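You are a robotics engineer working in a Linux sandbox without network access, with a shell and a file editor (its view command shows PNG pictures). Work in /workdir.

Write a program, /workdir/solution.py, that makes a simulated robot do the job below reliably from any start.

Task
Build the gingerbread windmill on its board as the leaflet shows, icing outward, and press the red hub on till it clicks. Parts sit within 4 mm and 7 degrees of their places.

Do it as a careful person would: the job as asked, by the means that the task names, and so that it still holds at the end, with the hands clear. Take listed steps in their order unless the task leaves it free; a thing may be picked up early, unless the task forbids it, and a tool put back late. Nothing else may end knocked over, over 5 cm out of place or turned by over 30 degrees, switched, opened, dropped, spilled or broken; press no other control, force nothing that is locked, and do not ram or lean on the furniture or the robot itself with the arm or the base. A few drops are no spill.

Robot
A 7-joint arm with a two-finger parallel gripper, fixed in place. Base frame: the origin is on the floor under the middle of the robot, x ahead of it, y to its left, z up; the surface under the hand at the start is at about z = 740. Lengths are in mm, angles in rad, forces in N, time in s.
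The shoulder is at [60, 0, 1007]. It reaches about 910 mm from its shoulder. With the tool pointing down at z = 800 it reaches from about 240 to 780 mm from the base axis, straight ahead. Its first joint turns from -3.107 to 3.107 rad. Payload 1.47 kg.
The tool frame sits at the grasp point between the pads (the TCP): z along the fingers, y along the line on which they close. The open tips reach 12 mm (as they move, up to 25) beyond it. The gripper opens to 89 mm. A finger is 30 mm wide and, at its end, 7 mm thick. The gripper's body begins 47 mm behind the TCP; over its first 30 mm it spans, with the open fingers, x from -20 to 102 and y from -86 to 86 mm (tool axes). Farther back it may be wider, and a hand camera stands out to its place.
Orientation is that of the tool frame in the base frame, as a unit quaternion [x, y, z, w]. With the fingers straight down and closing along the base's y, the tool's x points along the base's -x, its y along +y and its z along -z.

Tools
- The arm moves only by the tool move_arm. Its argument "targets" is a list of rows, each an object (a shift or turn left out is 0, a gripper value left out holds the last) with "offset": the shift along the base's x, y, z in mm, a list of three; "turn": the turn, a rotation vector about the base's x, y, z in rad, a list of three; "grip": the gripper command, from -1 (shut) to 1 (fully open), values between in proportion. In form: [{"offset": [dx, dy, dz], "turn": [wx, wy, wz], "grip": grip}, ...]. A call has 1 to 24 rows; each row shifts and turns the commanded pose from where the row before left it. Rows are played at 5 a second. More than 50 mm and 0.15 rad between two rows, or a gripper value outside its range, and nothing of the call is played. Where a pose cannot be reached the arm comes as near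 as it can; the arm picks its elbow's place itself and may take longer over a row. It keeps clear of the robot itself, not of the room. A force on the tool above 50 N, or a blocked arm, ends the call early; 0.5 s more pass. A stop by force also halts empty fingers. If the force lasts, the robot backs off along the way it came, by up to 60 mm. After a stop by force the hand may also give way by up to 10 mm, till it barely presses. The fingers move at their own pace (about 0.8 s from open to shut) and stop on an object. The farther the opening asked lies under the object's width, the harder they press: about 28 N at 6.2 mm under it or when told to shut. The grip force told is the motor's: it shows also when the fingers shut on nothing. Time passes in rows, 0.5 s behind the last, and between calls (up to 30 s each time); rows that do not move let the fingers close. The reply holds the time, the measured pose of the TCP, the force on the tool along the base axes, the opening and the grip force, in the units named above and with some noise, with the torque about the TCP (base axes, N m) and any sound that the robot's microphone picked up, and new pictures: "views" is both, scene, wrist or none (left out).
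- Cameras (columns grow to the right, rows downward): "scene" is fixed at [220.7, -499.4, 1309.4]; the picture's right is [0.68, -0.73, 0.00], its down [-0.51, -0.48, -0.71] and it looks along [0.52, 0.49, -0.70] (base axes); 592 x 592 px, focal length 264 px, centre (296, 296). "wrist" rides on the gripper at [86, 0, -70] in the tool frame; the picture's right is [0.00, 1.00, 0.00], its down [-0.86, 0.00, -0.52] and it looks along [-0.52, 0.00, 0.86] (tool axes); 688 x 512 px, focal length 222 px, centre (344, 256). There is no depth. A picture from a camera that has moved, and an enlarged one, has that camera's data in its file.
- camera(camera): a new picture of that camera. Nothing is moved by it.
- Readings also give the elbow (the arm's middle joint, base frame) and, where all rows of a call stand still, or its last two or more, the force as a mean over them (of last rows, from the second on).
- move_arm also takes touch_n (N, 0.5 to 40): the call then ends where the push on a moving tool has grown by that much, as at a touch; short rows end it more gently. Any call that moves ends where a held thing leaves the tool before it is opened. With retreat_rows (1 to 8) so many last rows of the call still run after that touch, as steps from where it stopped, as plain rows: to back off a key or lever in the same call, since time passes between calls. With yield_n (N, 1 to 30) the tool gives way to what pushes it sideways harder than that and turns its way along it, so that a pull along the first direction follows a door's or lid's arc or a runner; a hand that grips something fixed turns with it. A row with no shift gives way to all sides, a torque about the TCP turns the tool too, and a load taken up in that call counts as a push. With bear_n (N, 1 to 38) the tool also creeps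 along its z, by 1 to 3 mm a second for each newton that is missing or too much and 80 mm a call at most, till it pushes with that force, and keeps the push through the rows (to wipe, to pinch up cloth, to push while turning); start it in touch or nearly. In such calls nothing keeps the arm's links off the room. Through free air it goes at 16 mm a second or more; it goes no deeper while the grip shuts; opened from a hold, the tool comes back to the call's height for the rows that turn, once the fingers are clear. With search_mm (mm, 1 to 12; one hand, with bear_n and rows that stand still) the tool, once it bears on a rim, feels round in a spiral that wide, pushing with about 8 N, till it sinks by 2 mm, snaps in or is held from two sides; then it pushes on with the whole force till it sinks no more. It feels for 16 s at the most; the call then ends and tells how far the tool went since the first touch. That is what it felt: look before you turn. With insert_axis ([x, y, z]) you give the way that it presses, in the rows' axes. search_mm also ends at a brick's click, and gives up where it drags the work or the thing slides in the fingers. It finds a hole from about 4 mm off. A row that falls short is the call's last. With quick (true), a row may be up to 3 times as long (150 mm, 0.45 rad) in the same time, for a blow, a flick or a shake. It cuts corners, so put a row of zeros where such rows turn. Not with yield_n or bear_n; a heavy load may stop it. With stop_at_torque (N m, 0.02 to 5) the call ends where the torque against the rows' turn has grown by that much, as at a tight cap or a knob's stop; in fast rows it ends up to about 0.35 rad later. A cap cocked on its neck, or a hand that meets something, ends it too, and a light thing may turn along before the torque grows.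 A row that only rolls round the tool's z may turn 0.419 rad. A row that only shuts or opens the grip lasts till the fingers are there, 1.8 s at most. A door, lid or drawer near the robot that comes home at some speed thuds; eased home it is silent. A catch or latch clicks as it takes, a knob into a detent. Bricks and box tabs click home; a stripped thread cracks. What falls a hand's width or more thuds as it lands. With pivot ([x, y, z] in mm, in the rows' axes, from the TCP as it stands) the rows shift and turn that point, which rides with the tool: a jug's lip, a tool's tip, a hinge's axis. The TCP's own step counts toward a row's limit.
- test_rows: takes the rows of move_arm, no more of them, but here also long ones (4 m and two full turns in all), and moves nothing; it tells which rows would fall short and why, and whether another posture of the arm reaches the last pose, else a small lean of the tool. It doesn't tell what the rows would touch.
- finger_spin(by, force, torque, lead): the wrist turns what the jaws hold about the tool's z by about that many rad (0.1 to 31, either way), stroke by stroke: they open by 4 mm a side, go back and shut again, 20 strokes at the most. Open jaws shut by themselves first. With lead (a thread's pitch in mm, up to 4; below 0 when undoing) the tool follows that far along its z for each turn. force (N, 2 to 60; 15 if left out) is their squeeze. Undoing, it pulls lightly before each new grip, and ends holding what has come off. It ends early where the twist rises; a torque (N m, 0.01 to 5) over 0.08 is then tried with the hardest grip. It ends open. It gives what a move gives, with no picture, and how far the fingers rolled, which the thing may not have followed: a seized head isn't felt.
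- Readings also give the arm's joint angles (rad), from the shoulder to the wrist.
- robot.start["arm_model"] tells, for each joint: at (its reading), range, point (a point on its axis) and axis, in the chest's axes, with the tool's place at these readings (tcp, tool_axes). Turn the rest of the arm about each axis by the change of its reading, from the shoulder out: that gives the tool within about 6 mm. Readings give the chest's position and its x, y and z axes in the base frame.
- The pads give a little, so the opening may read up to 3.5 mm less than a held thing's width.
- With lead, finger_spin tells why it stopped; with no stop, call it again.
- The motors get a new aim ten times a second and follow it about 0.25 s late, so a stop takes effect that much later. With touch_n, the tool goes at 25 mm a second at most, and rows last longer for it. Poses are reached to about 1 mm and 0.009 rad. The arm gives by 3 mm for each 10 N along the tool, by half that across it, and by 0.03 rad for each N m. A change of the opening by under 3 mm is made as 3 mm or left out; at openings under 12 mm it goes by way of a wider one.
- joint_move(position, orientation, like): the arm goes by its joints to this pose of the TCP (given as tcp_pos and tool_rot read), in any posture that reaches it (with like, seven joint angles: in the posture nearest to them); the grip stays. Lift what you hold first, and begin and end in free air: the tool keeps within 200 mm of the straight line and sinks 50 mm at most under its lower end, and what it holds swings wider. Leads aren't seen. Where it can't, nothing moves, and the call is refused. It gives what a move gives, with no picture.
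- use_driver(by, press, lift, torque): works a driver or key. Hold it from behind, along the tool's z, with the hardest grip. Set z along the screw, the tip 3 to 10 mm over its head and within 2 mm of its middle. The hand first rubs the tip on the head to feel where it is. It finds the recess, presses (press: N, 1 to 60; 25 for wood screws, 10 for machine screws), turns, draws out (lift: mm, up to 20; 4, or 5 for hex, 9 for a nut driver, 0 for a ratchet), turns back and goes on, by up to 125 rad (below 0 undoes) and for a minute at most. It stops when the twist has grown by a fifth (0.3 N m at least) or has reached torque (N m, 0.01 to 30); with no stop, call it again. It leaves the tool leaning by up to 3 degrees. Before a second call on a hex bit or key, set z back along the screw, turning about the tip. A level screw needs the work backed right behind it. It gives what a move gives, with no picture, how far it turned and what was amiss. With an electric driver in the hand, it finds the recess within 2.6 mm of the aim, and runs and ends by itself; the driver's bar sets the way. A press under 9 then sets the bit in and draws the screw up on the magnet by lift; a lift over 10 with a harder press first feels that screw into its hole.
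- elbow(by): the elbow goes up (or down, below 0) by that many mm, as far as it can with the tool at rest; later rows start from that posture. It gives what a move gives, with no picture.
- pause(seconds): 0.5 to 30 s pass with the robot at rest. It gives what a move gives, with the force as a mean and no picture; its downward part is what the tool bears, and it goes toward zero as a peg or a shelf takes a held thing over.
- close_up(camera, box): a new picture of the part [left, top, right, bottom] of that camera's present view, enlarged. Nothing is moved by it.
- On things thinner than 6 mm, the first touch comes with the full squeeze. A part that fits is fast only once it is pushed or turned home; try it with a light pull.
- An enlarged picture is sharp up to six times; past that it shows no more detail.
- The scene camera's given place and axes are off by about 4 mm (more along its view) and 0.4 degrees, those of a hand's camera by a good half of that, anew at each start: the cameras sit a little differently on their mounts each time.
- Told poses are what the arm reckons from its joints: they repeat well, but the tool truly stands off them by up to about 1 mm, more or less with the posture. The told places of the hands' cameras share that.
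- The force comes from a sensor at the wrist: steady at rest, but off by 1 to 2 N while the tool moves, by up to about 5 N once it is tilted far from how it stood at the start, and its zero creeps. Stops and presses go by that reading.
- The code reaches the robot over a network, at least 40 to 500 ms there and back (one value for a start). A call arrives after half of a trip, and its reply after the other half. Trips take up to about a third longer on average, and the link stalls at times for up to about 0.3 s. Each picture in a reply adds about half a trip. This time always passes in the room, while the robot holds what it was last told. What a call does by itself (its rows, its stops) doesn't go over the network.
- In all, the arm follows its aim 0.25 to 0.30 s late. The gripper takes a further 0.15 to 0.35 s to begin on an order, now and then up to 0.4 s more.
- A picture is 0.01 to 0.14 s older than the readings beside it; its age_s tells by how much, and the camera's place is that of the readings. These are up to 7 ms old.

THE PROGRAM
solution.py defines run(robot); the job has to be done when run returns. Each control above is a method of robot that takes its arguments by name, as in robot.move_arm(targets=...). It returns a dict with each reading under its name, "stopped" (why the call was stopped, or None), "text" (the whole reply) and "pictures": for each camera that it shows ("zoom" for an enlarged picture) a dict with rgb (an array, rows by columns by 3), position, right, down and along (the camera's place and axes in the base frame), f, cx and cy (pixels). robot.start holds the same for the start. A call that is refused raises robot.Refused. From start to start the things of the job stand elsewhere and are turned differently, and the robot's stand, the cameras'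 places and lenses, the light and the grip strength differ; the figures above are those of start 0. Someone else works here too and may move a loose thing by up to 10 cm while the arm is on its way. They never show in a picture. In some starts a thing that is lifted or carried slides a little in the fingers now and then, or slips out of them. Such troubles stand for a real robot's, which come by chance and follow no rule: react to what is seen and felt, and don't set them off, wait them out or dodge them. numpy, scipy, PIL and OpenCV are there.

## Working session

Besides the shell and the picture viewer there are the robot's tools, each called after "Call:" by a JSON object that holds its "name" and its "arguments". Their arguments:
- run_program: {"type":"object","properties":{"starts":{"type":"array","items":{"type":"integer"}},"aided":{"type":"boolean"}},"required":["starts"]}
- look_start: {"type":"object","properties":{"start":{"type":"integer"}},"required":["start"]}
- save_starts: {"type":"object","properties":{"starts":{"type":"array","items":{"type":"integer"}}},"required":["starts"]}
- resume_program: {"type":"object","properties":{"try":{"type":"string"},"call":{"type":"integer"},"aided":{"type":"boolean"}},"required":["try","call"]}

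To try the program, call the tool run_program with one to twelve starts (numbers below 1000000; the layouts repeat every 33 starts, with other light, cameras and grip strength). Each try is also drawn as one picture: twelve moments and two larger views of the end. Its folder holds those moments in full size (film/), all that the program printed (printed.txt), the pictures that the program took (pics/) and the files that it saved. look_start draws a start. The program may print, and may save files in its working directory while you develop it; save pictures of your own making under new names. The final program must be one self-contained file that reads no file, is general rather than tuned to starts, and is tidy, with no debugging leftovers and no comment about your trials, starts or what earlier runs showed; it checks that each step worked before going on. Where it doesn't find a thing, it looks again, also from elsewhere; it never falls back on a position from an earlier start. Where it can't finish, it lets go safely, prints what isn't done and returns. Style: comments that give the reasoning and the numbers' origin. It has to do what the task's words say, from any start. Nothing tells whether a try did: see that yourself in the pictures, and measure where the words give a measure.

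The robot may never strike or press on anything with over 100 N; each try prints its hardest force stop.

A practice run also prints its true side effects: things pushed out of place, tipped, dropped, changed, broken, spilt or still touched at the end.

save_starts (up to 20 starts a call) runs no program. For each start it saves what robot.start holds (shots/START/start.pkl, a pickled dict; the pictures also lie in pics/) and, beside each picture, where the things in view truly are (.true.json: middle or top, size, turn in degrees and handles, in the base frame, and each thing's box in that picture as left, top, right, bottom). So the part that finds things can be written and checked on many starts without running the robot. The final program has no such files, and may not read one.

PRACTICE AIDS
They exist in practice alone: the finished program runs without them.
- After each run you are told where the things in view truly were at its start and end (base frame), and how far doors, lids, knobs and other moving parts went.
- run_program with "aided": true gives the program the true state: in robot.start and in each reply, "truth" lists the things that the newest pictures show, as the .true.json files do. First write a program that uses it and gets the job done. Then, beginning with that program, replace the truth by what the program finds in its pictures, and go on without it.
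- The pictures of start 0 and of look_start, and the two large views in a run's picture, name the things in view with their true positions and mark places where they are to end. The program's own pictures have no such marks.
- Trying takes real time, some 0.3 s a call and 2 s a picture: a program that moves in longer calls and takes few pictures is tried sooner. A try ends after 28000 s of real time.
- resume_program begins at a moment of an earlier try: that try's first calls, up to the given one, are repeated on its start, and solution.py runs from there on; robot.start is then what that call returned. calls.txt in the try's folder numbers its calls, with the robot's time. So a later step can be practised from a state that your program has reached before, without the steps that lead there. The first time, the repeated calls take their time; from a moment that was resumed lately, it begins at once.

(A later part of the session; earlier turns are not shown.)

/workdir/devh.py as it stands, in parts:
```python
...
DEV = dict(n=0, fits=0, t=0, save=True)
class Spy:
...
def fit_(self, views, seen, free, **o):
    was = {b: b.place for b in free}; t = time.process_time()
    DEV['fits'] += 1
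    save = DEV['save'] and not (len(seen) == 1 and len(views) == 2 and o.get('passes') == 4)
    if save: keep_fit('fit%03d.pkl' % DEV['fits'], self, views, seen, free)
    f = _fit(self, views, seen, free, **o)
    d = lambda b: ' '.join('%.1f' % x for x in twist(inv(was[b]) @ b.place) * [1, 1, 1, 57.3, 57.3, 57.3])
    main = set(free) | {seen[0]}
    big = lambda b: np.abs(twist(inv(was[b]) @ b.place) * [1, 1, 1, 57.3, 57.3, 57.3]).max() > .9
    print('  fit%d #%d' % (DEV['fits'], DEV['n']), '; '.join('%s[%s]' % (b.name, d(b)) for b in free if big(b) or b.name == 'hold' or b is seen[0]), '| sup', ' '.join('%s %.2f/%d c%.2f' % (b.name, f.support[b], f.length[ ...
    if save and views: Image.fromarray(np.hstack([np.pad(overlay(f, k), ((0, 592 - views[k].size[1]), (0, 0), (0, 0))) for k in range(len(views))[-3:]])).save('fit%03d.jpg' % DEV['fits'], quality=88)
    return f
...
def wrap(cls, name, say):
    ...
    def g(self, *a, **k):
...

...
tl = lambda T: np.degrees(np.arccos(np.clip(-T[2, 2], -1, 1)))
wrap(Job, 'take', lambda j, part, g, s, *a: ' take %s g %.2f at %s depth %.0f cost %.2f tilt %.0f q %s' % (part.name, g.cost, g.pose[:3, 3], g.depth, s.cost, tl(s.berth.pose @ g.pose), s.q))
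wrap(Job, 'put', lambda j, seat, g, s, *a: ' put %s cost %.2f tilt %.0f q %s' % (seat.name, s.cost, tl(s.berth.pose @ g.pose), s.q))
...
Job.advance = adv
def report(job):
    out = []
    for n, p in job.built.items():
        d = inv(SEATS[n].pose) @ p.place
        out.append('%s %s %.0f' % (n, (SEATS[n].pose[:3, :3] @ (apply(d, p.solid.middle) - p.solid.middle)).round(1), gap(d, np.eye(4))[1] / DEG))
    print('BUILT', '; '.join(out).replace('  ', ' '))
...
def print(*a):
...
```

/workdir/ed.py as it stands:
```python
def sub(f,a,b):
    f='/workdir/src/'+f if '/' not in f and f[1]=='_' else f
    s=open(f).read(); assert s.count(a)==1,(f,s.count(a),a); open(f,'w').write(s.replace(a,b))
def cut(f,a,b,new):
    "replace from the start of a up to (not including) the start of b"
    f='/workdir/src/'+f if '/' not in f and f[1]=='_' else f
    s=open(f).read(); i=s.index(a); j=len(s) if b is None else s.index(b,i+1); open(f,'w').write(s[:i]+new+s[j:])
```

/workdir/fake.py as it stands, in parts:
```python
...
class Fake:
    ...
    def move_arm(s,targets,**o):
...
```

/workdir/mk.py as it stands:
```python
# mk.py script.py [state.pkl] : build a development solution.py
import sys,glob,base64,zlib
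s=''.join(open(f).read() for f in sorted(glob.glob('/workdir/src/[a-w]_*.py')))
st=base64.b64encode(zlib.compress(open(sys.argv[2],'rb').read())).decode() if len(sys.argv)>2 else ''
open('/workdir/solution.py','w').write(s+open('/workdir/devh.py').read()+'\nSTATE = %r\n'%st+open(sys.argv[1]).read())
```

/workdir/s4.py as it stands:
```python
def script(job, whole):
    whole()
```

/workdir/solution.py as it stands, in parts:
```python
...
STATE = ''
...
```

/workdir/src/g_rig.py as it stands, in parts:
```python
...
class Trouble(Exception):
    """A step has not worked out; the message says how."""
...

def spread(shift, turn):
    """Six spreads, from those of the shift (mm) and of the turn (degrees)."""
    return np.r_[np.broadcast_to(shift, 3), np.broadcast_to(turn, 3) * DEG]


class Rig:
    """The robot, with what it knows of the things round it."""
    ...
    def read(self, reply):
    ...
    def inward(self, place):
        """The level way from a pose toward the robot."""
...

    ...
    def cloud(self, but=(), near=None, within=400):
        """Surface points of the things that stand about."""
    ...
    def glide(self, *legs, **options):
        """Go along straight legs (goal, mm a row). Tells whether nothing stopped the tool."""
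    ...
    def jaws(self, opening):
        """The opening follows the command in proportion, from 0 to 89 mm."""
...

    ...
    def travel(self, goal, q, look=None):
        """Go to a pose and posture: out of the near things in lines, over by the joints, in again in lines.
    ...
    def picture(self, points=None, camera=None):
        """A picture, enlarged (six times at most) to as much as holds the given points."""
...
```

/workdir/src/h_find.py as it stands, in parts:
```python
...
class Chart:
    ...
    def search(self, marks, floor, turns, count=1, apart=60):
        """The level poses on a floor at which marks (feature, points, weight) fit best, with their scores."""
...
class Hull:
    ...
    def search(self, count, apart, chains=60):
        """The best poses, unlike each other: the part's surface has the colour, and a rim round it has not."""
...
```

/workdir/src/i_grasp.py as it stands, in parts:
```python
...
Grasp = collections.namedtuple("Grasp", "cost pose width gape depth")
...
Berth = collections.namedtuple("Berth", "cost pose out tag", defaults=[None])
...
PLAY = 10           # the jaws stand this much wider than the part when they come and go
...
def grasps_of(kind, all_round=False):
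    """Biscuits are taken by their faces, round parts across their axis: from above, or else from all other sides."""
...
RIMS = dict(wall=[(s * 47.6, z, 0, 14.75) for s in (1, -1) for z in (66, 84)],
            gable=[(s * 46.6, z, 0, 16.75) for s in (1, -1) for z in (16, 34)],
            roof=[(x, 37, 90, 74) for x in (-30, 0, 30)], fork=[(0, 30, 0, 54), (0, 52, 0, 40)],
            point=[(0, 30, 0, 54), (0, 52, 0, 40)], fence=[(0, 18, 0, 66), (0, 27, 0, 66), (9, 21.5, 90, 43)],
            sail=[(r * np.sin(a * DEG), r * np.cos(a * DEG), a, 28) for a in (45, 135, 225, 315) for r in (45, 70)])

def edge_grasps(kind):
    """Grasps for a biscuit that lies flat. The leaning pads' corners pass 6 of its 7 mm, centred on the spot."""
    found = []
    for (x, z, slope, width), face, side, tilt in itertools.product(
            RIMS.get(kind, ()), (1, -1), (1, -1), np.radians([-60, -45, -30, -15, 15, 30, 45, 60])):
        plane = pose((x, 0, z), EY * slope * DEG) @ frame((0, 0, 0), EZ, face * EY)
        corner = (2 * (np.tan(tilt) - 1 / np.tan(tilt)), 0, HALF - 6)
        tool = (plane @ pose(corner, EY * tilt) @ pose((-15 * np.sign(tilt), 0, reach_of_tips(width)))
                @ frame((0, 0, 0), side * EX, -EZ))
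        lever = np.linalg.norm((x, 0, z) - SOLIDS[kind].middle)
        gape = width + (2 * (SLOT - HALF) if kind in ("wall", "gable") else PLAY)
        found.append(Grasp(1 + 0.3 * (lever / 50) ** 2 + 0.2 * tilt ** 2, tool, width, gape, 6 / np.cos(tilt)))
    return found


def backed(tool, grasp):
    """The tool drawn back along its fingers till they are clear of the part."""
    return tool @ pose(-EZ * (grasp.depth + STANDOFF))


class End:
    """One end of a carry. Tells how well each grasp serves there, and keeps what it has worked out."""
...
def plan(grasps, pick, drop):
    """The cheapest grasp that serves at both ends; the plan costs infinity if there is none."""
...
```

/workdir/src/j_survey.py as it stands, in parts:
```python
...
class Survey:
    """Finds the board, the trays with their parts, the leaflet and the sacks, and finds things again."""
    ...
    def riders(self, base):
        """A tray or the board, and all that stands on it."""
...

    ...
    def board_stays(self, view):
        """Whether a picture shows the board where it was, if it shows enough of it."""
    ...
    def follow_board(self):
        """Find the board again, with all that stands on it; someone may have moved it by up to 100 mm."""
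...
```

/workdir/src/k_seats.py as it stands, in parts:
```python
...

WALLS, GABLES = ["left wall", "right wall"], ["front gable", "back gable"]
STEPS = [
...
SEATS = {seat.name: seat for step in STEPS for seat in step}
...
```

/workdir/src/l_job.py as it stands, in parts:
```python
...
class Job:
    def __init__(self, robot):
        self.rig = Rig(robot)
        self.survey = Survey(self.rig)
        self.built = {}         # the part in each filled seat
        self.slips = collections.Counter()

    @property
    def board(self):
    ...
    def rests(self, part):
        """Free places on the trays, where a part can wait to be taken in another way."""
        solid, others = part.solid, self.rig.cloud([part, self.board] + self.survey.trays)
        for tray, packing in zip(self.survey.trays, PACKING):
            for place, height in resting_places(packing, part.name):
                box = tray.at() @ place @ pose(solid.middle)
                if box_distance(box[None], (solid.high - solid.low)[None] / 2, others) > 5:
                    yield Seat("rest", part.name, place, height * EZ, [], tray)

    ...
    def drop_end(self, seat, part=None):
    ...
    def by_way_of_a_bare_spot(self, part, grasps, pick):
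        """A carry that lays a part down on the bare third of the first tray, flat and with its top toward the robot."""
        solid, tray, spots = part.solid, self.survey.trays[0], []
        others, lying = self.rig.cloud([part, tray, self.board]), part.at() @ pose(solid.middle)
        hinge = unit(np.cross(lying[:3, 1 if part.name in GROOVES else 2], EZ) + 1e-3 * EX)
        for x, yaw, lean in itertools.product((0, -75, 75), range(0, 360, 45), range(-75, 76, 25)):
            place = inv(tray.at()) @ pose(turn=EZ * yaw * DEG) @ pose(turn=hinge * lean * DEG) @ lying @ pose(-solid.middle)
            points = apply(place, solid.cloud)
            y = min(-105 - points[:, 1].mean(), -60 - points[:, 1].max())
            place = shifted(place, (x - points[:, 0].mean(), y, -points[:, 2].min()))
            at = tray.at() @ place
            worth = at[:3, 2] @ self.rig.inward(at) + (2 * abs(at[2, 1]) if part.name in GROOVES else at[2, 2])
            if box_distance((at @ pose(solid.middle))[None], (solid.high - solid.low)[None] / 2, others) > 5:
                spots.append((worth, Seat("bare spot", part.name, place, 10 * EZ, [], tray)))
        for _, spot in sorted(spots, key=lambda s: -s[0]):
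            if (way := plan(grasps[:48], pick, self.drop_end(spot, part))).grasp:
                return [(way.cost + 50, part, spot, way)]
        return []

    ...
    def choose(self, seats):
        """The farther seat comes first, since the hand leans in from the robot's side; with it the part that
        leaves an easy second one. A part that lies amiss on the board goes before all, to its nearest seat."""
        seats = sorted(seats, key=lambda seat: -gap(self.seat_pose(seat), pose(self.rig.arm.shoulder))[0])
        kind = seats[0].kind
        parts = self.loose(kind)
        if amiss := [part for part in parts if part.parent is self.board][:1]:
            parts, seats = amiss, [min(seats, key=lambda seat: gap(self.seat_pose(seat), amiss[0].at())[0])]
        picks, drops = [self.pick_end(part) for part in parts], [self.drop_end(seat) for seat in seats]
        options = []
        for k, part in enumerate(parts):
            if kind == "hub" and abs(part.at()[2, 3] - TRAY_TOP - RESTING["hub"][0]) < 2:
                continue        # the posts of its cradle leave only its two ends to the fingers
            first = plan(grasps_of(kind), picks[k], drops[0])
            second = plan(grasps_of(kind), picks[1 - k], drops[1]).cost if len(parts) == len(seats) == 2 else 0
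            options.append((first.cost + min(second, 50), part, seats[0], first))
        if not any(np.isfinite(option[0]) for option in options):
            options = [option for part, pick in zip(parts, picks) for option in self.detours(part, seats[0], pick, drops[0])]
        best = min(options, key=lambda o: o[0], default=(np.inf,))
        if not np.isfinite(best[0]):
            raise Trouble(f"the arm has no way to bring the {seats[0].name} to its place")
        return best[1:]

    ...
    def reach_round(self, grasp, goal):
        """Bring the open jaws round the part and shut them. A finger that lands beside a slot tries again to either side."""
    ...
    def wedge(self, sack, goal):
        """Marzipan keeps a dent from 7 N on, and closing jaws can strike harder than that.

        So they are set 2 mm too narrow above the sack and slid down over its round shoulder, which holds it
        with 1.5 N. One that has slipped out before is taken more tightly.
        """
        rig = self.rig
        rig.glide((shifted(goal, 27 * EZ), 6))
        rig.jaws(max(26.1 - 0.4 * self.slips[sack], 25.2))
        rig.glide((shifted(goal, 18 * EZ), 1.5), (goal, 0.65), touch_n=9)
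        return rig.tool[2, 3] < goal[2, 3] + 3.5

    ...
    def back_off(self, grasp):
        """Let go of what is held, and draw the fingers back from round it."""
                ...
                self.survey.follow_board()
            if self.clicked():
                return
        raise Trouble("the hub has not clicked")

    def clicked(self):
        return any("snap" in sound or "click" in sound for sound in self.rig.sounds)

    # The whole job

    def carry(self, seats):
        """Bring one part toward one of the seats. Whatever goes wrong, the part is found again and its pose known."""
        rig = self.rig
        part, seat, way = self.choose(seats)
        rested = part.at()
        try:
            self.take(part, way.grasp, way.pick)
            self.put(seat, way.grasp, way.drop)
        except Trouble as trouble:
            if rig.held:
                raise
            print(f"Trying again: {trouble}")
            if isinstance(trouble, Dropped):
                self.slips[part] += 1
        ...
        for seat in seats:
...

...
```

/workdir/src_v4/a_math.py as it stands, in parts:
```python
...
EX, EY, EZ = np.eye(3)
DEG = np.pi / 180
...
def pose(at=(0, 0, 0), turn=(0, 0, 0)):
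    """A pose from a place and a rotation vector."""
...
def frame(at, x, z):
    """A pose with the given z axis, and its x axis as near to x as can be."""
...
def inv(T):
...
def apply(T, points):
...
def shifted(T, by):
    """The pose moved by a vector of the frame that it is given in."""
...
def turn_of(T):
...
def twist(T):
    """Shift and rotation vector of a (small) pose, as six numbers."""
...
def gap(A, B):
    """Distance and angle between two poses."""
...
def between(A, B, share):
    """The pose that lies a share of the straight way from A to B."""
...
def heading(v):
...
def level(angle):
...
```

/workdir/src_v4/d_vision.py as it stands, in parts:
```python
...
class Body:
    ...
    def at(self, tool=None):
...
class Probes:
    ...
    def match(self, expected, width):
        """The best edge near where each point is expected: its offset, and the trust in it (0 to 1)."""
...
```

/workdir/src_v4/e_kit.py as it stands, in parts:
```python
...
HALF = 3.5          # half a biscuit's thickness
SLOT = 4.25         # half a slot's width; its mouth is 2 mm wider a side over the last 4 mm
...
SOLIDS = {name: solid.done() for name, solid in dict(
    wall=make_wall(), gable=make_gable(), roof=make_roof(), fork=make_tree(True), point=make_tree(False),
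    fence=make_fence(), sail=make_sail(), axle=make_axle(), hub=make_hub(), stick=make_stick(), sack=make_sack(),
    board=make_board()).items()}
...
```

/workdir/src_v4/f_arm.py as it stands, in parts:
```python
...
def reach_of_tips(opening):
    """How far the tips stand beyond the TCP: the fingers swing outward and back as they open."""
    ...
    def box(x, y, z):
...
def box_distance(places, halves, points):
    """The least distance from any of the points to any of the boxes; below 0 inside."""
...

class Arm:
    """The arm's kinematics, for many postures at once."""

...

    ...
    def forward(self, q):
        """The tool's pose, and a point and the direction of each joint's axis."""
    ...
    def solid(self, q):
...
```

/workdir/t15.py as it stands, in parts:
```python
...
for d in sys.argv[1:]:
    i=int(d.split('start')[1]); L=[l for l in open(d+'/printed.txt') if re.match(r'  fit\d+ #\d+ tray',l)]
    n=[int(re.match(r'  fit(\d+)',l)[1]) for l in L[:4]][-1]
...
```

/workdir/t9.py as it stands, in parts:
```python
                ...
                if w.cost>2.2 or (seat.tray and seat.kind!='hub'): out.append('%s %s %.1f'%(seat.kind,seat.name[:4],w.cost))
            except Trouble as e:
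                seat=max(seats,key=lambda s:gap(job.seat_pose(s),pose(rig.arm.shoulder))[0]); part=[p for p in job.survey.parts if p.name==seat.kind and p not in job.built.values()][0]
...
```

```bash
cd /workdir; python3 - <<'E'
from ed import *
cut('i_grasp.py','def edge_grasps(kind):','def backed(','''def shallow_grasps(plane, width, gape, tilts, cost):
    """Grasps that reach 6 mm under the origin of a plane; leaning pads get there with a corner only."""
    for side, tilt in itertools.product((1, -1), np.radians(tilts)):
        corner = (2 * (np.tan(tilt) - 1 / np.tan(tilt)) if tilt else 0, 0, -6)     # centres the pads' triangle
        tool = plane @ pose(corner, EY * tilt) @ frame((-15 * np.sign(tilt), 0, reach_of_tips(width)), side * EX, -EZ)
        yield Grasp(cost + 0.2 * tilt ** 2, tool, width, gape, 6 / np.cos(tilt))


def edge_grasps(kind):
    """Grasps for a biscuit that lies flat, on either face."""
    found = []
    for (x, z, slope, width), face in itertools.product(RIMS.get(kind, ()), (EY, -EY)):
        plane = pose((x, 0, z), EY * slope * DEG) @ frame(face * HALF, EZ, face)
        gape = width + (2 * (SLOT - HALF) if kind in ("wall", "gable") else PLAY)
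        lever = np.linalg.norm((x, 0, z) - SOLIDS[kind].middle)
        found += shallow_grasps(plane, width, gape, (-60, -45, -30, -15, 15, 30, 45, 60), 1 + 0.3 * (lever / 50) ** 2)
    return found


''')
sub('g_rig.py','''def spread(shift''','''class OutOfReach(Trouble):
    """The hand cannot get at a seat where the board stands."""


def spread(shift''')
sub('l_job.py','''        if not any(np.isfinite(option[0]) for option in options):
''','''        if not any(np.isfinite(option[0]) for option in options):
            if not plan(grasps_of(kind), drops[0], drops[0]).grasp:
                raise OutOfReach(seats[0])
''')
sub('l_job.py','''        part, seat, way = self.choose(seats)
        rested''','''        try:
            part, seat, way = self.choose(seats)
        except OutOfReach as trouble:
            return self.slide_board(*trouble.args)
        rested''')
sub('l_job.py','''        self.slips = collections.Counter()
''','''        self.slips = collections.Counter()
        self.slid = np.eye(4)   # how the robot itself has moved the board
''')
sub('l_job.py','''    # The whole job
''','''    # Moving the board

    def better_place(self, seat):
        """A place for the board that brings a seat in reach; at 45 mm and 15 degrees it is not yet out of place."""
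        rig, board, options = self.rig, self.board, []
        now, home, others = board.place, board.place @ inv(self.slid), rig.cloud(self.survey.riders(board))
        for way, turn in itertools.product(np.arange(8) * np.pi / 4, (0, 15, -15)):
            board.place = shifted(home, 45 * level(heading(rig.inward(home)) + way)) @ pose(turn=EZ * turn * DEG)
            if all(clearance(board.solid, between(now, board.place, share), others) > 2 for share in (0.4, 0.7, 1)):
                drop = self.drop_end(seat)
                cost = plan(grasps_of(seat.kind), drop, drop).cost
                options.append((cost + 0.03 * abs(turn) - np.cos(way), board.place))
        board.place = now
        cost, place = min(options, key=lambda o: o[0], default=(np.inf, None))
        if not np.isfinite(cost):
            raise Trouble(f"the arm cannot get at the place of the {seat.name}")
        return place

    def slide_board(self, seat):
        """Pinch the empty rails of a fence, 16.3 mm across and 7 mm high, and slide the board by them."""
        rig, board = self.rig, self.board
        step, end = inv(board.place) @ self.better_place(seat), End(rig, [Berth(0, board.place, 0 * EZ)], [board])
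        way = plan([grasp for name in FENCES if name not in self.built for grasp in shallow_grasps(
            shifted(SEATS[name].pose, 7.3 * EZ), 16.3, 16.3 + PLAY, (0, 15, -15, 30, -30), 0)], end, end)
        if not way.grasp:
            raise Trouble("the fingers find no hold on the board")
        rig.jaws(way.grasp.gape)
        rig.travel(backed(board.place @ way.grasp.pose, way.grasp), way.pick.q)
        if self.survey.board_stays(rig.picture()) and self.reach_round(way.grasp, board.place @ way.grasp.pose):
            start = rig.tool
            rig.glide((board.place @ step @ inv(board.place) @ start, 2), touch_n=25)
            step = inv(board.place) @ rig.tool @ inv(start) @ board.place
            step = pose(step[:3, 3] * (1, 1, 0), turn_of(step) * EZ)
            board.place, self.slid = board.place @ step, self.slid @ step
        self.back_off(way.grasp)
        self.survey.follow_board()

    # The whole job
''')
sub('k_seats.py','''WALLS, GABLES = ["left wall", "right wall"], ["front gable", "back gable"]''','''WALLS, GABLES, FENCES = ["left wall", "right wall"], ["front gable", "back gable"], ["left fence", "right fence"]''')
sub('f_arm.py','''class Arm:''','''def clearance(solid, place, points):
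    """The same for the box round a solid."""
    return box_distance((place @ pose(solid.middle))[None], (solid.high - solid.low)[None] / 2, points)


class Arm:''')
sub('l_job.py','''                box = tray.at() @ place @ pose(solid.middle)
                if box_distance(box[None], (solid.high - solid.low)[None] / 2, others) > 5:
''','''                if clearance(part.solid, tray.at() @ place, others) > 5:
''')
sub('l_job.py','solid, others = part.solid, self.rig.cloud([part, self.board] + self.survey.trays)','others = self.rig.cloud([part, self.board] + self.survey.trays)')
sub('l_job.py','if box_distance((at @ pose(solid.middle))[None], (solid.high - solid.low)[None] / 2, others) > 5:','if clearance(solid, at, others) > 5:')
sub('t9.py','''            except Trouble as e:''','''            except OutOfReach as e:
                p=job.better_place(e.args[0]); st=inv(job.board.place)@p; job.slid=job.slid@st; job.board.place=p; out.append('SLIDE for %s %s'%(e.args[0].name,twist(st)[[0,1,5]])); continue
            except Trouble as e:''')
E
python3 t9.py 2 & python3 t9.py 25; wait
```

```text
25 83s SLIDE for back gable [ -5.65 -44.64  -0.26]; gable back 2.5
2 106s SLIDE for right point [-44.94   2.35   0.  ]
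```

```bash
cd /workdir; python3 - <<'E'
from ed import *
sub('l_job.py','goal[2, 3] + 3.5','goal[2, 3] + 4.5')
sub('/workdir/devh.py','def report(job):','''_wedge = Job.wedge
def wedge_(j, sack, goal):
    r = _wedge(j, sack, goal); print('   wedge short %.1f open %.1f grip %.1f' % (j.rig.tool[2, 3] - goal[2, 3], j.rig.opening, j.rig.grip)); return r
Job.wedge = wedge_
wrap(Job, 'slide_board', lambda j, seat: ' SLIDE BOARD for %s #%d' % (seat.name, DEV['n']))
_loc = Survey.locate
def loc_(s, p, *a):
    _loc(s, p, *a); T = p.at(); print('   found at', apply(T, p.solid.middle).round(), 'y', T[:3, 1], 'z', T[:3, 2], p.parent and p.parent.name)
Survey.locate = loc_
def inject(job, when):
    "dev only: let go part way through a swing"
    rig = job.rig; sw = Rig.swing; seen = collections.Counter(); rnd = np.random.default_rng(int(rig.tool[0, 3] * 100) + len(STATE))
    def swing(s, goal, q, depth=0):
        p = s.held
        if p and depth == 0 and gap(s.tool, goal)[0] > 120 and not seen[p]:
            seen[p] += 1
            if when(p, rnd):
                mid = s.q + (q - s.q) * rnd.uniform(.1, .9); sw(s, s.arm.forward(mid[None])[0][0], mid)
                print(' INJECT drop', p.name, apply(p.at(s.tool), p.solid.middle).round()); w = s.opening
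                s.robot.move_arm(targets=[dict(grip=(w + 22) / 44.5 - 1)] + [{}] * 4); s.jaws(0)
        sw(s, goal, q, depth)
    Rig.swing = swing
def report(job):''')
sub('/workdir/devh.py','''' take %s g %.2f at %s depth %.0f cost''','''' take %s w%.0f g %.2f at %s depth %.0f cost''')
sub('/workdir/devh.py','''% (part.name, g.cost, g.pose[:3, 3], g.depth''','''% (part.name, g.width, g.cost, g.pose[:3, 3], g.depth''')
sub('/workdir/devh.py','''save = DEV['save'] and not (len(seen) == 1 and len(views) == 2 and o.get('passes') == 4)''','''again = len(seen) == 1 and len(views) > 2 and DEV.get('lastviews') is views; DEV['lastviews'] = views
    save = DEV['save'] and not again''')
sub('/workdir/devh.py',"    print('  fit%d #%d'","    if not again or f.support[seen[0]] > .45: print('  fit%d #%d'")
E
cat > sm.py <<'E'
# sm.py run_dirs : short logs (only steps with something unusual)
import sys,re
for d in sys.argv[1:]:
    print('###',d); blocks=re.split(r'(?m)^(?===)',open(d+'/printed.txt').read()); quiet=[]
    for b in blocks:
        L=[l for l in b.split('\n') if l.strip() and not l.startswith('  fit') and not (re.match(r'   #\d+ \w+ F',l) and not re.search('heard|blocked|left the|force on|short',l)) and 'keys' not in l]
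        odd=[l for l in L if re.search('Trying|Giving|PRESENT|LOCATE|FOLLOW|SLIDE|INJECT|Trace|Error|Not done|heard: (?!snap)|left (\d\d|[2-9])|BUILT',l)]
        if b.startswith('==') and not odd: quiet.append(L[0].split(' at ')[0][3:].replace(' ','_')); continue
        if quiet: print('ok:',' '.join(quiet)); quiet=[]
        for l in L:
            if l.startswith('END'): print(l); break
            l=re.sub(r' q \[.*','',l); l=re.sub(r'\s+',' ',l)
            if l.startswith('BUILT'):
                bad=[p for p in l[6:].split('; ') if p and max(abs(float(x)) for x in re.search(r'\[(.*)\]',p)[1].split())>2]
                l='BUILT %d, >2mm: %s'%(l.count('['),'; '.join(bad))
            print(l[:200])
E
python3 mk.py s4.py
```

```text
(no output)
```

Call:
{"name": "run_program", "arguments": {"starts": [41,58,35,55]}}

```text
start 41: the program ran to its end; ended at 661 s after 330 calls; force stops 0; side effects: none; picture: runs/036_start41/film.png
truly, at the start (base frame, mm): iced windmill board middle [357.0, 354.0, 750.0], turned -46.0 degrees; gingerbread wall middle [187.0, 735.0, 798.0], turned -45.0 degrees; gingerbread gable middle [237.0, 805.0, 823.0], turned -45.0 degrees; gingerbread roof middle [294.0, 630.0, 785.0], turned -45.0 degrees; forked gingerbread tree middle [109.0, 692.0, 784.0], turned -45.0 degrees; pointed gingerbread tree middle [181.0, 622.0, 794.0], turned -45.0 degrees; gingerbread fence middle [252.0, 552.0, 769.0], turned -45.0 degrees; marzipan sack middle [-45.0, 520.0, 759.0], turned -106.0 degrees; gingerbread wall middle [662.0, 313.0, 798.0], turned -28.0 degrees; gingerbread gable middle [798.0, 239.0, 823.0], turned -28.0 degrees; gingerbread roof middle [757.0, 164.0, 785.0], turned -28.0 degrees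; forked gingerbread tree middle [625.0, 236.0, 784.0], turned -28.0 degrees; pointed gingerbread tree middle [734.0, 80.0, 794.0], turned -28.0 degrees; gingerbread fence middle [688.0, 14.0, 769.0], turned -28.0 degrees; marzipan sack middle [118.0, 459.0, 759.0], turned -113.0 degrees; gingerbread sail cross middle [356.0, 688.0, 822.0], turned -45.0 degrees
truly, at the end (base frame, mm): iced windmill board middle [357.0, 354.0, 750.0], turned -46.0 degrees; gingerbread wall middle [402.0, 351.0, 804.0], turned 44.0 degrees; gingerbread gable middle [138.0, 721.0, 823.0], turned -42.0 degrees; gingerbread roof middle [294.0, 630.0, 785.0], turned -45.0 degrees; forked gingerbread tree middle [109.0, 692.0, 784.0], turned -45.0 degrees; pointed gingerbread tree middle [181.0, 622.0, 794.0], turned -45.0 degrees; gingerbread fence middle [252.0, 552.0, 769.0], turned -45.0 degrees; marzipan sack middle [-45.0, 520.0, 759.0], turned -106.0 degrees; gingerbread wall middle [354.0, 400.0, 804.0], turned -136.0 degrees; gingerbread gable middle [403.0, 400.0, 829.0], turned 136.0 degrees; gingerbread roof middle [757.0, 164.0, 785.0], turned -28.0 degrees; forked gingerbread tree middle [625.0, 236.0, 784.0], turned -28.0 degrees; pointed gingerbread tree middle [734.0, 80.0, 794.0], turned -28.0 degrees; gingerbread fence middle [688.0, 14.0, 769.0], turned -28.0 degrees; marzipan sack middle [118.0, 459.0, 759.0], turned -113.0 degrees; gingerbread sail cross middle [356.0, 688.0, 822.0], turned -45.0 degrees
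done: front gable not in its place, axle not in its place, sail not in its place, hub not in its
END call 328 t 661.3

start 58: the program ran to its end; ended at 1963 s after 979 calls; force stops 0; side effects: none; picture: runs/036_start58/film.png
truly, at the start (base frame, mm): iced windmill board middle [559.0, 462.0, 750.0], turned -40.0 degrees; gingerbread wall middle [194.0, 682.0, 798.0], turned -45.0 degrees; gingerbread gable middle [245.0, 752.0, 823.0], turned -45.0 degrees; gingerbread roof middle [301.0, 576.0, 785.0], turned -45.0 degrees; forked gingerbread tree middle [117.0, 640.0, 784.0], turned -45.0 degrees; pointed gingerbread tree middle [187.0, 569.0, 794.0], turned -45.0 degrees; gingerbread fence middle [258.0, 499.0, 769.0], turned -45.0 degrees; marzipan sack middle [355.0, 394.0, 759.0], turned -113.0 degrees; gingerbread wall middle [713.0, 263.0, 798.0], turned -30.0 degrees; gingerbread gable middle [847.0, 186.0, 823.0], turned -30.0 degrees; gingerbread roof middle [804.0, 112.0, 785.0], turned -30.0 degrees; forked gingerbread tree middle [674.0, 187.0, 784.0], turned -30.0 degrees; pointed gingerbread tree middle [779.0, 28.0, 794.0], turned -30.0 degrees; gingerbread fence middle [730.0, -36.0, 769.0], turned -30.0 degrees; marzipan sack middle [100.0, 453.0, 759.0], turned 148.0 degrees; gingerbread sail cross middle [363.0, 634.0, 822.0], turned -45.0 degrees
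truly, at the end (base frame, mm): iced windmill board middle [532.0, 443.0, 750.0], turned -36.0 degrees; gingerbread wall middle [522.0, 488.0, 804.0], turned -126.0 degrees; gingerbread gable middle [571.0, 497.0, 829.0], turned 144.0 degrees; gingerbread roof middle [523.0, 486.0, 882.0], turned -126.0 degrees; forked gingerbread tree middle [471.0, 543.0, 790.0], turned -36.0 degrees; pointed gingerbread tree middle [470.0, 543.0, 800.0], turned -126.0 degrees; gingerbread fence middle [571.0, 322.0, 775.0], turned 144.0 degrees; marzipan sack middle [507.0, 359.0, 773.0], turned 86.0 degrees; gingerbread wall middle [577.0, 448.0, 804.0], turned 54.0 degrees; gingerbread gable middle [529.0, 439.0, 829.0], turned -36.0 degrees; gingerbread roof middle [576.0, 449.0, 882.0], turned 54.0 degrees; forked gingerbread tree middle [646.0, 418.0, 790.0], turned 144.0 degrees; pointed gingerbread tree middle [646.0, 418.0, 800.0], turned 54.0 degrees; gingerbread fence middle [405.0, 442.0, 775.0], turned 144.0 degrees; marzipan sack middle [116.0, 551.0, 761.0], turned -78.0 degrees; gingerbread sail cross middle [511.0, 413.0, 871.0], turned 144.0 degrees
 a move (it found no way there; nothing moved)
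Trying again: the arm cannot make a move (it found no way there; nothing moved)
Trying again: the arm cannot make a move (it found no way there; nothing moved)
Trying again: the arm cannot make a move (it found no way there; nothing moved)
Trying again: the arm cannot make a move (it found no way there; nothing moved)
Trying again: the arm cannot make a move (it found no way there; nothing moved)
Trying again: the arm cannot make a move (it found no way there; nothing moved)
Trying again: the arm cannot make a move (it found no way there; nothing moved)
Giving up: the left sack does not stay in its place
Not done: left sack not in its place
END call 936 t 1963.2

start 35: the program ran to its end; ended at 1587 s after 796 calls; force stops 0; side effects: none; picture: runs/036_start35/film.png
truly, at the start (base frame, mm): iced windmill board middle [516.0, 411.0, 750.0], turned 45.0 degrees; gingerbread wall middle [163.0, 679.0, 798.0], turned -41.0 degrees; gingerbread gable middle [208.0, 752.0, 823.0], turned -41.0 degrees; gingerbread roof middle [276.0, 582.0, 785.0], turned -41.0 degrees; forked gingerbread tree middle [88.0, 631.0, 784.0], turned -41.0 degrees; pointed gingerbread tree middle [164.0, 566.0, 794.0], turned -41.0 degrees; gingerbread fence middle [240.0, 501.0, 769.0], turned -41.0 degrees; marzipan sack middle [47.0, 530.0, 767.0], turned -171.0 degrees; gingerbread wall middle [712.0, 288.0, 798.0], turned -41.0 degrees; gingerbread gable middle [829.0, 186.0, 823.0], turned -41.0 degrees; gingerbread roof middle [773.0, 122.0, 785.0], turned -41.0 degrees; forked gingerbread tree middle [660.0, 221.0, 784.0], turned -41.0 degrees; pointed gingerbread tree middle [732.0, 45.0, 794.0], turned -41.0 degrees; gingerbread fence middle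 [672.0, -9.0, 769.0], turned -41.0 degrees; marzipan sack middle [291.0, 297.0, 759.0], turned -64.0 degrees; gingerbread sail cross middle [334.0, 644.0, 822.0], turned -41.0 degrees
truly, at the end (base frame, mm): iced windmill board middle [496.0, 385.0, 750.0], turned 40.0 degrees; gingerbread wall middle [451.0, 387.0, 804.0], turned -50.0 degrees; gingerbread gable middle [454.0, 437.0, 829.0], turned -140.0 degrees; gingerbread roof middle [453.0, 388.0, 882.0], turned -50.0 degrees; forked gingerbread tree middle [550.0, 490.0, 790.0], turned 40.0 degrees; pointed gingerbread tree middle [549.0, 490.0, 800.0], turned 130.0 degrees; gingerbread fence middle [465.0, 262.0, 775.0], turned 40.0 degrees; marzipan sack middle [573.0, 342.0, 773.0], turned 72.0 degrees; gingerbread wall middle [503.0, 431.0, 804.0], turned 130.0 degrees; gingerbread gable middle [500.0, 382.0, 829.0], turned 40.0 degrees; gingerbread roof middle [502.0, 430.0, 882.0], turned 130.0 degrees; forked gingerbread tree middle [385.0, 351.0, 790.0], turned -140.0 degrees; pointed gingerbread tree middle [384.0, 351.0, 800.0], turned -50.0 degrees; gingerbread fence middle [623.0, 395.0, 775.0], turned 40.0 degrees; marzipan sack middle [526.0, 303.0, 773.0], turned -177.0 degrees; gingerbread sail cross middle [521.0, 359.0, 871.0], turned -139.0 degrees
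o the sack
Trying again: the sack is not seen where it was set down
Trying again: the sack slipped out of the fingers
The windmill is built, and the hub has clicked.
END call 791 t 1586.8

start 55: the program ran to its end; ended at 1373 s after 782 calls; force stops 0; side effects: none; picture: runs/036_start55/film.png
truly, at the start (base frame, mm): iced windmill board middle [533.0, -183.0, 750.0], turned -167.0 degrees; gingerbread wall middle [605.0, 275.0, 798.0], turned -107.0 degrees; gingerbread gable middle [690.0, 264.0, 823.0], turned -107.0 degrees; gingerbread roof middle [562.0, 132.0, 785.0], turned -107.0 degrees; forked gingerbread tree middle [530.0, 324.0, 784.0], turned -107.0 degrees; pointed gingerbread tree middle [502.0, 228.0, 794.0], turned -107.0 degrees; gingerbread fence middle [473.0, 132.0, 769.0], turned -107.0 degrees; marzipan sack middle [721.0, 124.0, 754.0], turned -107.0 degrees; gingerbread wall middle [645.0, -417.0, 798.0], turned -83.0 degrees; gingerbread gable middle [664.0, -571.0, 823.0], turned -83.0 degrees; gingerbread roof middle [580.0, -581.0, 785.0], turned -83.0 degrees; forked gingerbread tree middle [561.0, -432.0, 784.0], turned -83.0 degrees; pointed gingerbread tree middle [498.0, -611.0, 794.0], turned -83.0 degrees; gingerbread fence middle [417.0, -611.0, 769.0], turned -83.0 degrees; marzipan sack middle [431.0, 160.0, 767.0], turned 60.0 degrees; gingerbread sail cross middle [642.0, 104.0, 822.0], turned -107.0 degrees
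truly, at the end (base frame, mm): iced windmill board middle [533.0, -183.0, 750.0], turned -167.0 degrees; gingerbread wall middle [507.0, -221.0, 804.0], turned -77.0 degrees; gingerbread gable middle [532.0, -178.0, 829.0], turned -167.0 degrees; gingerbread roof middle [562.0, 132.0, 785.0], turned -107.0 degrees; forked gingerbread tree middle [530.0, 324.0, 784.0], turned -107.0 degrees; pointed gingerbread tree middle [502.0, 228.0, 794.0], turned -107.0 degrees; gingerbread fence middle [473.0, 132.0, 769.0], turned -107.0 degrees; marzipan sack middle [721.0, 124.0, 754.0], turned -107.0 degrees; gingerbread wall middle [573.0, -205.0, 804.0], turned 103.0 degrees; gingerbread gable middle [548.0, -248.0, 829.0], turned 13.0 degrees; gingerbread roof middle [579.0, -581.0, 785.0], turned -83.0 degrees; forked gingerbread tree middle [561.0, -432.0, 784.0], turned -83.0 degrees; pointed gingerbread tree middle [498.0, -611.0, 794.0], turned -83.0 degrees; gingerbread fence middle [417.0, -611.0, 769.0], turned -83.0 degrees; marzipan sack middle [431.0, 160.0, 767.0], turned 60.0 degrees; gingerbread sail cross middle [525.0, -150.0, 871.0], turned -166.0 degrees
 done: hub not in its place, left roof not in its place, right roof not in its place, stick not i
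END call 780 t 1372.7
```

```bash
cd /workdir; python3 sm.py runs/036_start41 | head -50; python3 sm.py runs/036_start35 | head -70
```

```text
### runs/036_start41
ok: wall right_wall gable front_gable
== front gable at call 177 t 372
 take gable w7 g 0.28 at [ 11.13 0. 139.28] depth 31 cost 0.03 tilt 30
 put front gable cost 0.04 tilt 30
Trying again: the gable may have slid in the fingers
 PRESENT
 left 97.9 open 6.4
 PRESENT
 left 47.2 open 6.4
 PRESENT
 left 97.3 open 6.4
 PRESENT
 left 15.4 open 6.4
 PRESENT
 left 15.2 open 6.4
 PRESENT
 left 15.3 open 6.4
 PRESENT
 left 15.3 open 6.4
Giving up: the gable does not go into any place
Not done: front gable not in its place, axle not in its place, sail not in its place, hub not in its place, left roof not in its place, right roof not in its place, stick not in its place, left fork n
BUILT 3, >2mm: 
END call 328 t 661.3
### runs/036_start35
ok: wall left_wall gable back_gable axle sail hub hub roof left_roof stick fork left_fork
== point at call 473 t 861
 SLIDE BOARD for right point #473
 FOLLOW BOARD #485
ok: point
== left point at call 530 t 1006
 take point w7 g 0.94 at [ 0. 0. 96.] depth 21 cost 0.00 tilt 0
 put left point cost 0.52 tilt 0
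Trying again: the point may have slid in the fingers
 PRESENT
 left -0.2 open 6.7
ok: fence
== left fence at call 606 t 1146
 take fence w7 g 0.37 at [-1.44 0. 44.01] depth 26 cost 0.10 tilt 15
 put left fence cost 0.02 tilt 15
 left -0.2 open 6.7
 LOCATE sack near [ 48. 533. 740.] #635
 found at [ 47. 530. 768.] y [-0.07 1. 0.01] z [-0.01 -0.01 1. ] tray
 LOCATE sack near [291. 297. 740.] #647
 found at [291. 297. 760.] y [-0.05 1. -0. ] z [-0. 0. 1.] None
== sack at call 658 t 1247
 take sack w28 g 0.46 at [ 2. 0. 34.72] depth 30 cost 0.00 tilt 19
 wedge short 7.6 open 26.4 grip 1.8
Trying again: the fingers met something on their way to the sack
 LOCATE sack near [ 47. 529. 768.] #669
 found at [ 47. 529. 768.] y [-0.07 1. 0.01] z [-0.01 -0.01 1. ] tray
== sack at call 682 t 1306
 take sack w28 g 0.46 at [ 2. 0. 34.72] depth 30 cost 0.00 tilt 19
 wedge short 1.5 open 26.4 grip 0.2
 put right sack cost 0.39 tilt 20
 left -1.0 open 26.4
Trying again: the sack is not seen where it was set down
 LOCATE sack near [572. 342. 773.] #710
 found at [572. 342. 774.] y [ 0.94 -0.34 0.01] z [-0.01 -0. 1. ] board
== left sack at call 723 t 1418
 take sack w28 g 0.46 at [ 2. 0. 34.72] depth 30 cost 0.00 tilt 20
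 wedge short 1.1 open 27.5 grip 2.6
 #733 move_arm F [ 0. -0.6 -0.6] open 25.9 stopped in row 5: the held thing left the tool; the commanded pose is now the measured one
Trying again: the sack slipped out of the fingers
 LOCATE sack near [291. 297. 776.] #735
 found at [289. 296. 760.] y [ 0.52 -0.85 -0. ] z [-0. -0. 1.] None
ok: left_sack
== inspect at call 778 t 1552
The windmill is built, and the hub has clicked.
BUILT 18, >2mm: 
END call 791 t 1586.8/workdir/sm.py:7: SyntaxWarning: invalid escape sequence '\d'
  odd=[l for l in L if re.search('Trying|Giving|PRESENT|LOCATE|FOLLOW|SLIDE|INJECT|Trace|Error|Not done|heard: (?!snap)|left (\d\d|[2-9])|BUILT',l)]
/workdir/sm.py:7: SyntaxWarning: invalid escape sequence '\d'
  odd=[l for l in L if re.search('Trying|Giving|PRESENT|LOCATE|FOLLOW|SLIDE|INJECT|Trace|Error|Not done|heard: (?!snap)|left (\d\d|[2-9])|BUILT',l)]
```

```bash
cd /workdir; sed -i "s/re.search('Trying|Giving/re.search(r'Trying|Giving/" sm.py; ls -l --time-style=full-iso runs/036_start*/printed.txt | awk '{print $7,$9}'; python3 sm.py runs/036_start58 | head -60; python3 sm.py runs/036_start55 | head -50
```

```text
10:31:24.980361348 runs/036_start35/printed.txt
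10:12:43.144044408 runs/036_start41/printed.txt
10:28:34.303787891 runs/036_start55/printed.txt
10:39:04.564102207 runs/036_start58/printed.txt
### runs/036_start58
ok: wall left_wall
== gable at call 113 t 228
 SLIDE BOARD for back gable #113
 FOLLOW BOARD #125
== gable at call 138 t 286
 SLIDE BOARD for back gable #138
 FOLLOW BOARD #149
ok: gable gable front_gable axle sail hub hub roof left_roof stick fork
== left fork at call 518 t 942
 take fork w7 g 0.20 at [ 0. 0. 65.] depth 32 cost 0.00 tilt 0
 put left fork cost 0.00 tilt 0
Trying again: the fork may have slid in the fingers
 PRESENT
 left 1.1 open 6.7
ok: point left_point fence
== left fence at call 651 t 1165
 take fence w7 g 0.19 at [20. 0. 41.95] depth 26 cost 0.02 tilt 0
 put left fence cost 0.00 tilt 0
Trying again: the fence may have slid in the fingers
 PRESENT
 left 0.2 open 6.7
 LOCATE sack near [357. 394. 740.] #688
 found at [355. 394. 759.] y [-0.07 1. 0.01] z [-0. -0.01 1. ] None
 LOCATE sack near [102. 453. 740.] #701
 found at [101. 452. 759.] y [-0.03 1. -0.01] z [-0.01 0.01 1. ] None
ok: sack
== left sack at call 741 t 1362
 take sack w28 g 0.46 at [ 2. 0. 34.72] depth 30 cost 0.00 tilt 20
 wedge short 0.9 open 26.0 grip 0.4
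 put left sack cost 0.42 tilt 20
Trying again: the sack may have slid in the fingers
 PRESENT
Trying again: the sack is no longer in the fingers
 LOCATE sack near [315. 255. 973.] #763
 found at [116. 551. 762.] y [-0.14 0.79 0.6 ] z [-0.98 -0.19 0.03] tray
== left sack at call 794 t 1494
 take sack w28 g 0.76 at [12.42 0. 34.12] depth 27 cost 0.60 tilt 69
Trying again: the arm cannot make a move (it found no way there; nothing moved)
 LOCATE sack near [116. 551. 762.] #796
 found at [116. 551. 762.] y [-0.14 0.76 0.63] z [-0.98 -0.19 0.02] tray
== left sack at call 808 t 1540
 take sack w28 g 1.01 at [17.12 0. 32.41] depth 27 cost 0.42 tilt 70
Trying again: the arm cannot make a move (it found no way there; nothing moved)
 LOCATE sack near [116. 551. 762.] #811
 found at [116. 551. 761.] y [-0.14 0.78 0.61] z [-0.98 -0.19 0.02] tray
== left sack at call 823 t 1587
 take sack w28 g 0.76 at [12.42 0. 34.12] depth 27 cost 0.64 tilt 69
Trying again: the arm cannot make a move (it found no way there; nothing moved)
 LOCATE sack near [116. 551. 761.] #825
 found at [116. 551. 761.] y [-0.13 0.76 0.63] z [-0.98 -0.19 0.02] tray
== left sack at call 837 t 1634
 take sack w28 g 0.76 at [12.42 0. 34.12] depth 27 cost 0.68 tilt 69
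Trying again: the arm cannot make a move (it found no way there; nothing moved)
 LOCATE sack near [116. 551. 761.] #839
 found at [116. 551. 761.] y [-0.13 0.75 0.65] z [-0.98 -0.19 0.02] tray
== left sack at call 851 t 1681
 take sack w28 g 1.01 at [17.12 0. 32.41] depth 27 cost 0.48 tilt 70
Trying again: the arm cannot make a move (it found no way there; nothing moved)
 LOCATE sack near [116. 551. 761.] #854
### runs/036_start55
ok: wall right_wall gable front_gable axle sail
== hub at call 236 t 437
 take hub w16 g 0.00 at [ 0. -8. 26.5] depth 10 cost 0.39 tilt 0
 put rest cost 0.01 tilt 20
 left 1.3 open 16.8
Trying again: the hub is not seen where it was set down
 LOCATE hub near [ 643. -418. 774.] #264
 found at [ 646. -418. 776.] y [-0.1 0.99 0.04] z [-0.11 -0.05 0.99] tray
== hub at call 276 t 521
 take hub w24 g 1.05 at [ -0. -24. 15.76] depth 21 cost 1.23 tilt 7
 put hub cost 0.61 tilt 20
 left 9.5 open 24.2
 PRESENT
 left 9.7 open 24.2
 PRESENT
 left 9.6 open 24.2
 PRESENT
 left 9.8 open 24.2
 PRESENT
 left -1.0 open 24.2
== hub at call 376 t 694
 take hub w24 g 0.35 at [ -0. -20.92 14.96] depth 20 cost 0.27 tilt 10
 put hub cost 0.08 tilt 23
 left 10.0 open 23.0
 PRESENT
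 left 10.0 open 23.0
 PRESENT
 left 10.7 open 23.0
 PRESENT
 left 11.2 open 23.0
 PRESENT
 left -1.0 open 23.0
== hub at call 477 t 861
 take hub w24 g 0.35 at [ -0. -20.92 14.96] depth 20 cost 0.30 tilt 11
 put hub cost 0.09 tilt 23
 left 11.2 open 23.8
 PRESENT
 left 11.0 open 23.8
 PRESENT
 left 11.0 open 23.8
 PRESENT
 left 10.8 open 23.8
 PRESENT
 left -1.3 open 23.8
== hub at call 578 t 1034
 take hub w24 g 0.35 at [ -0. -20.92 14.96] depth 20 cost 0.30 tilt 11
 put hub cost 0.10 tilt 23
 left 10.9 open 23.8
 PRESENT
```

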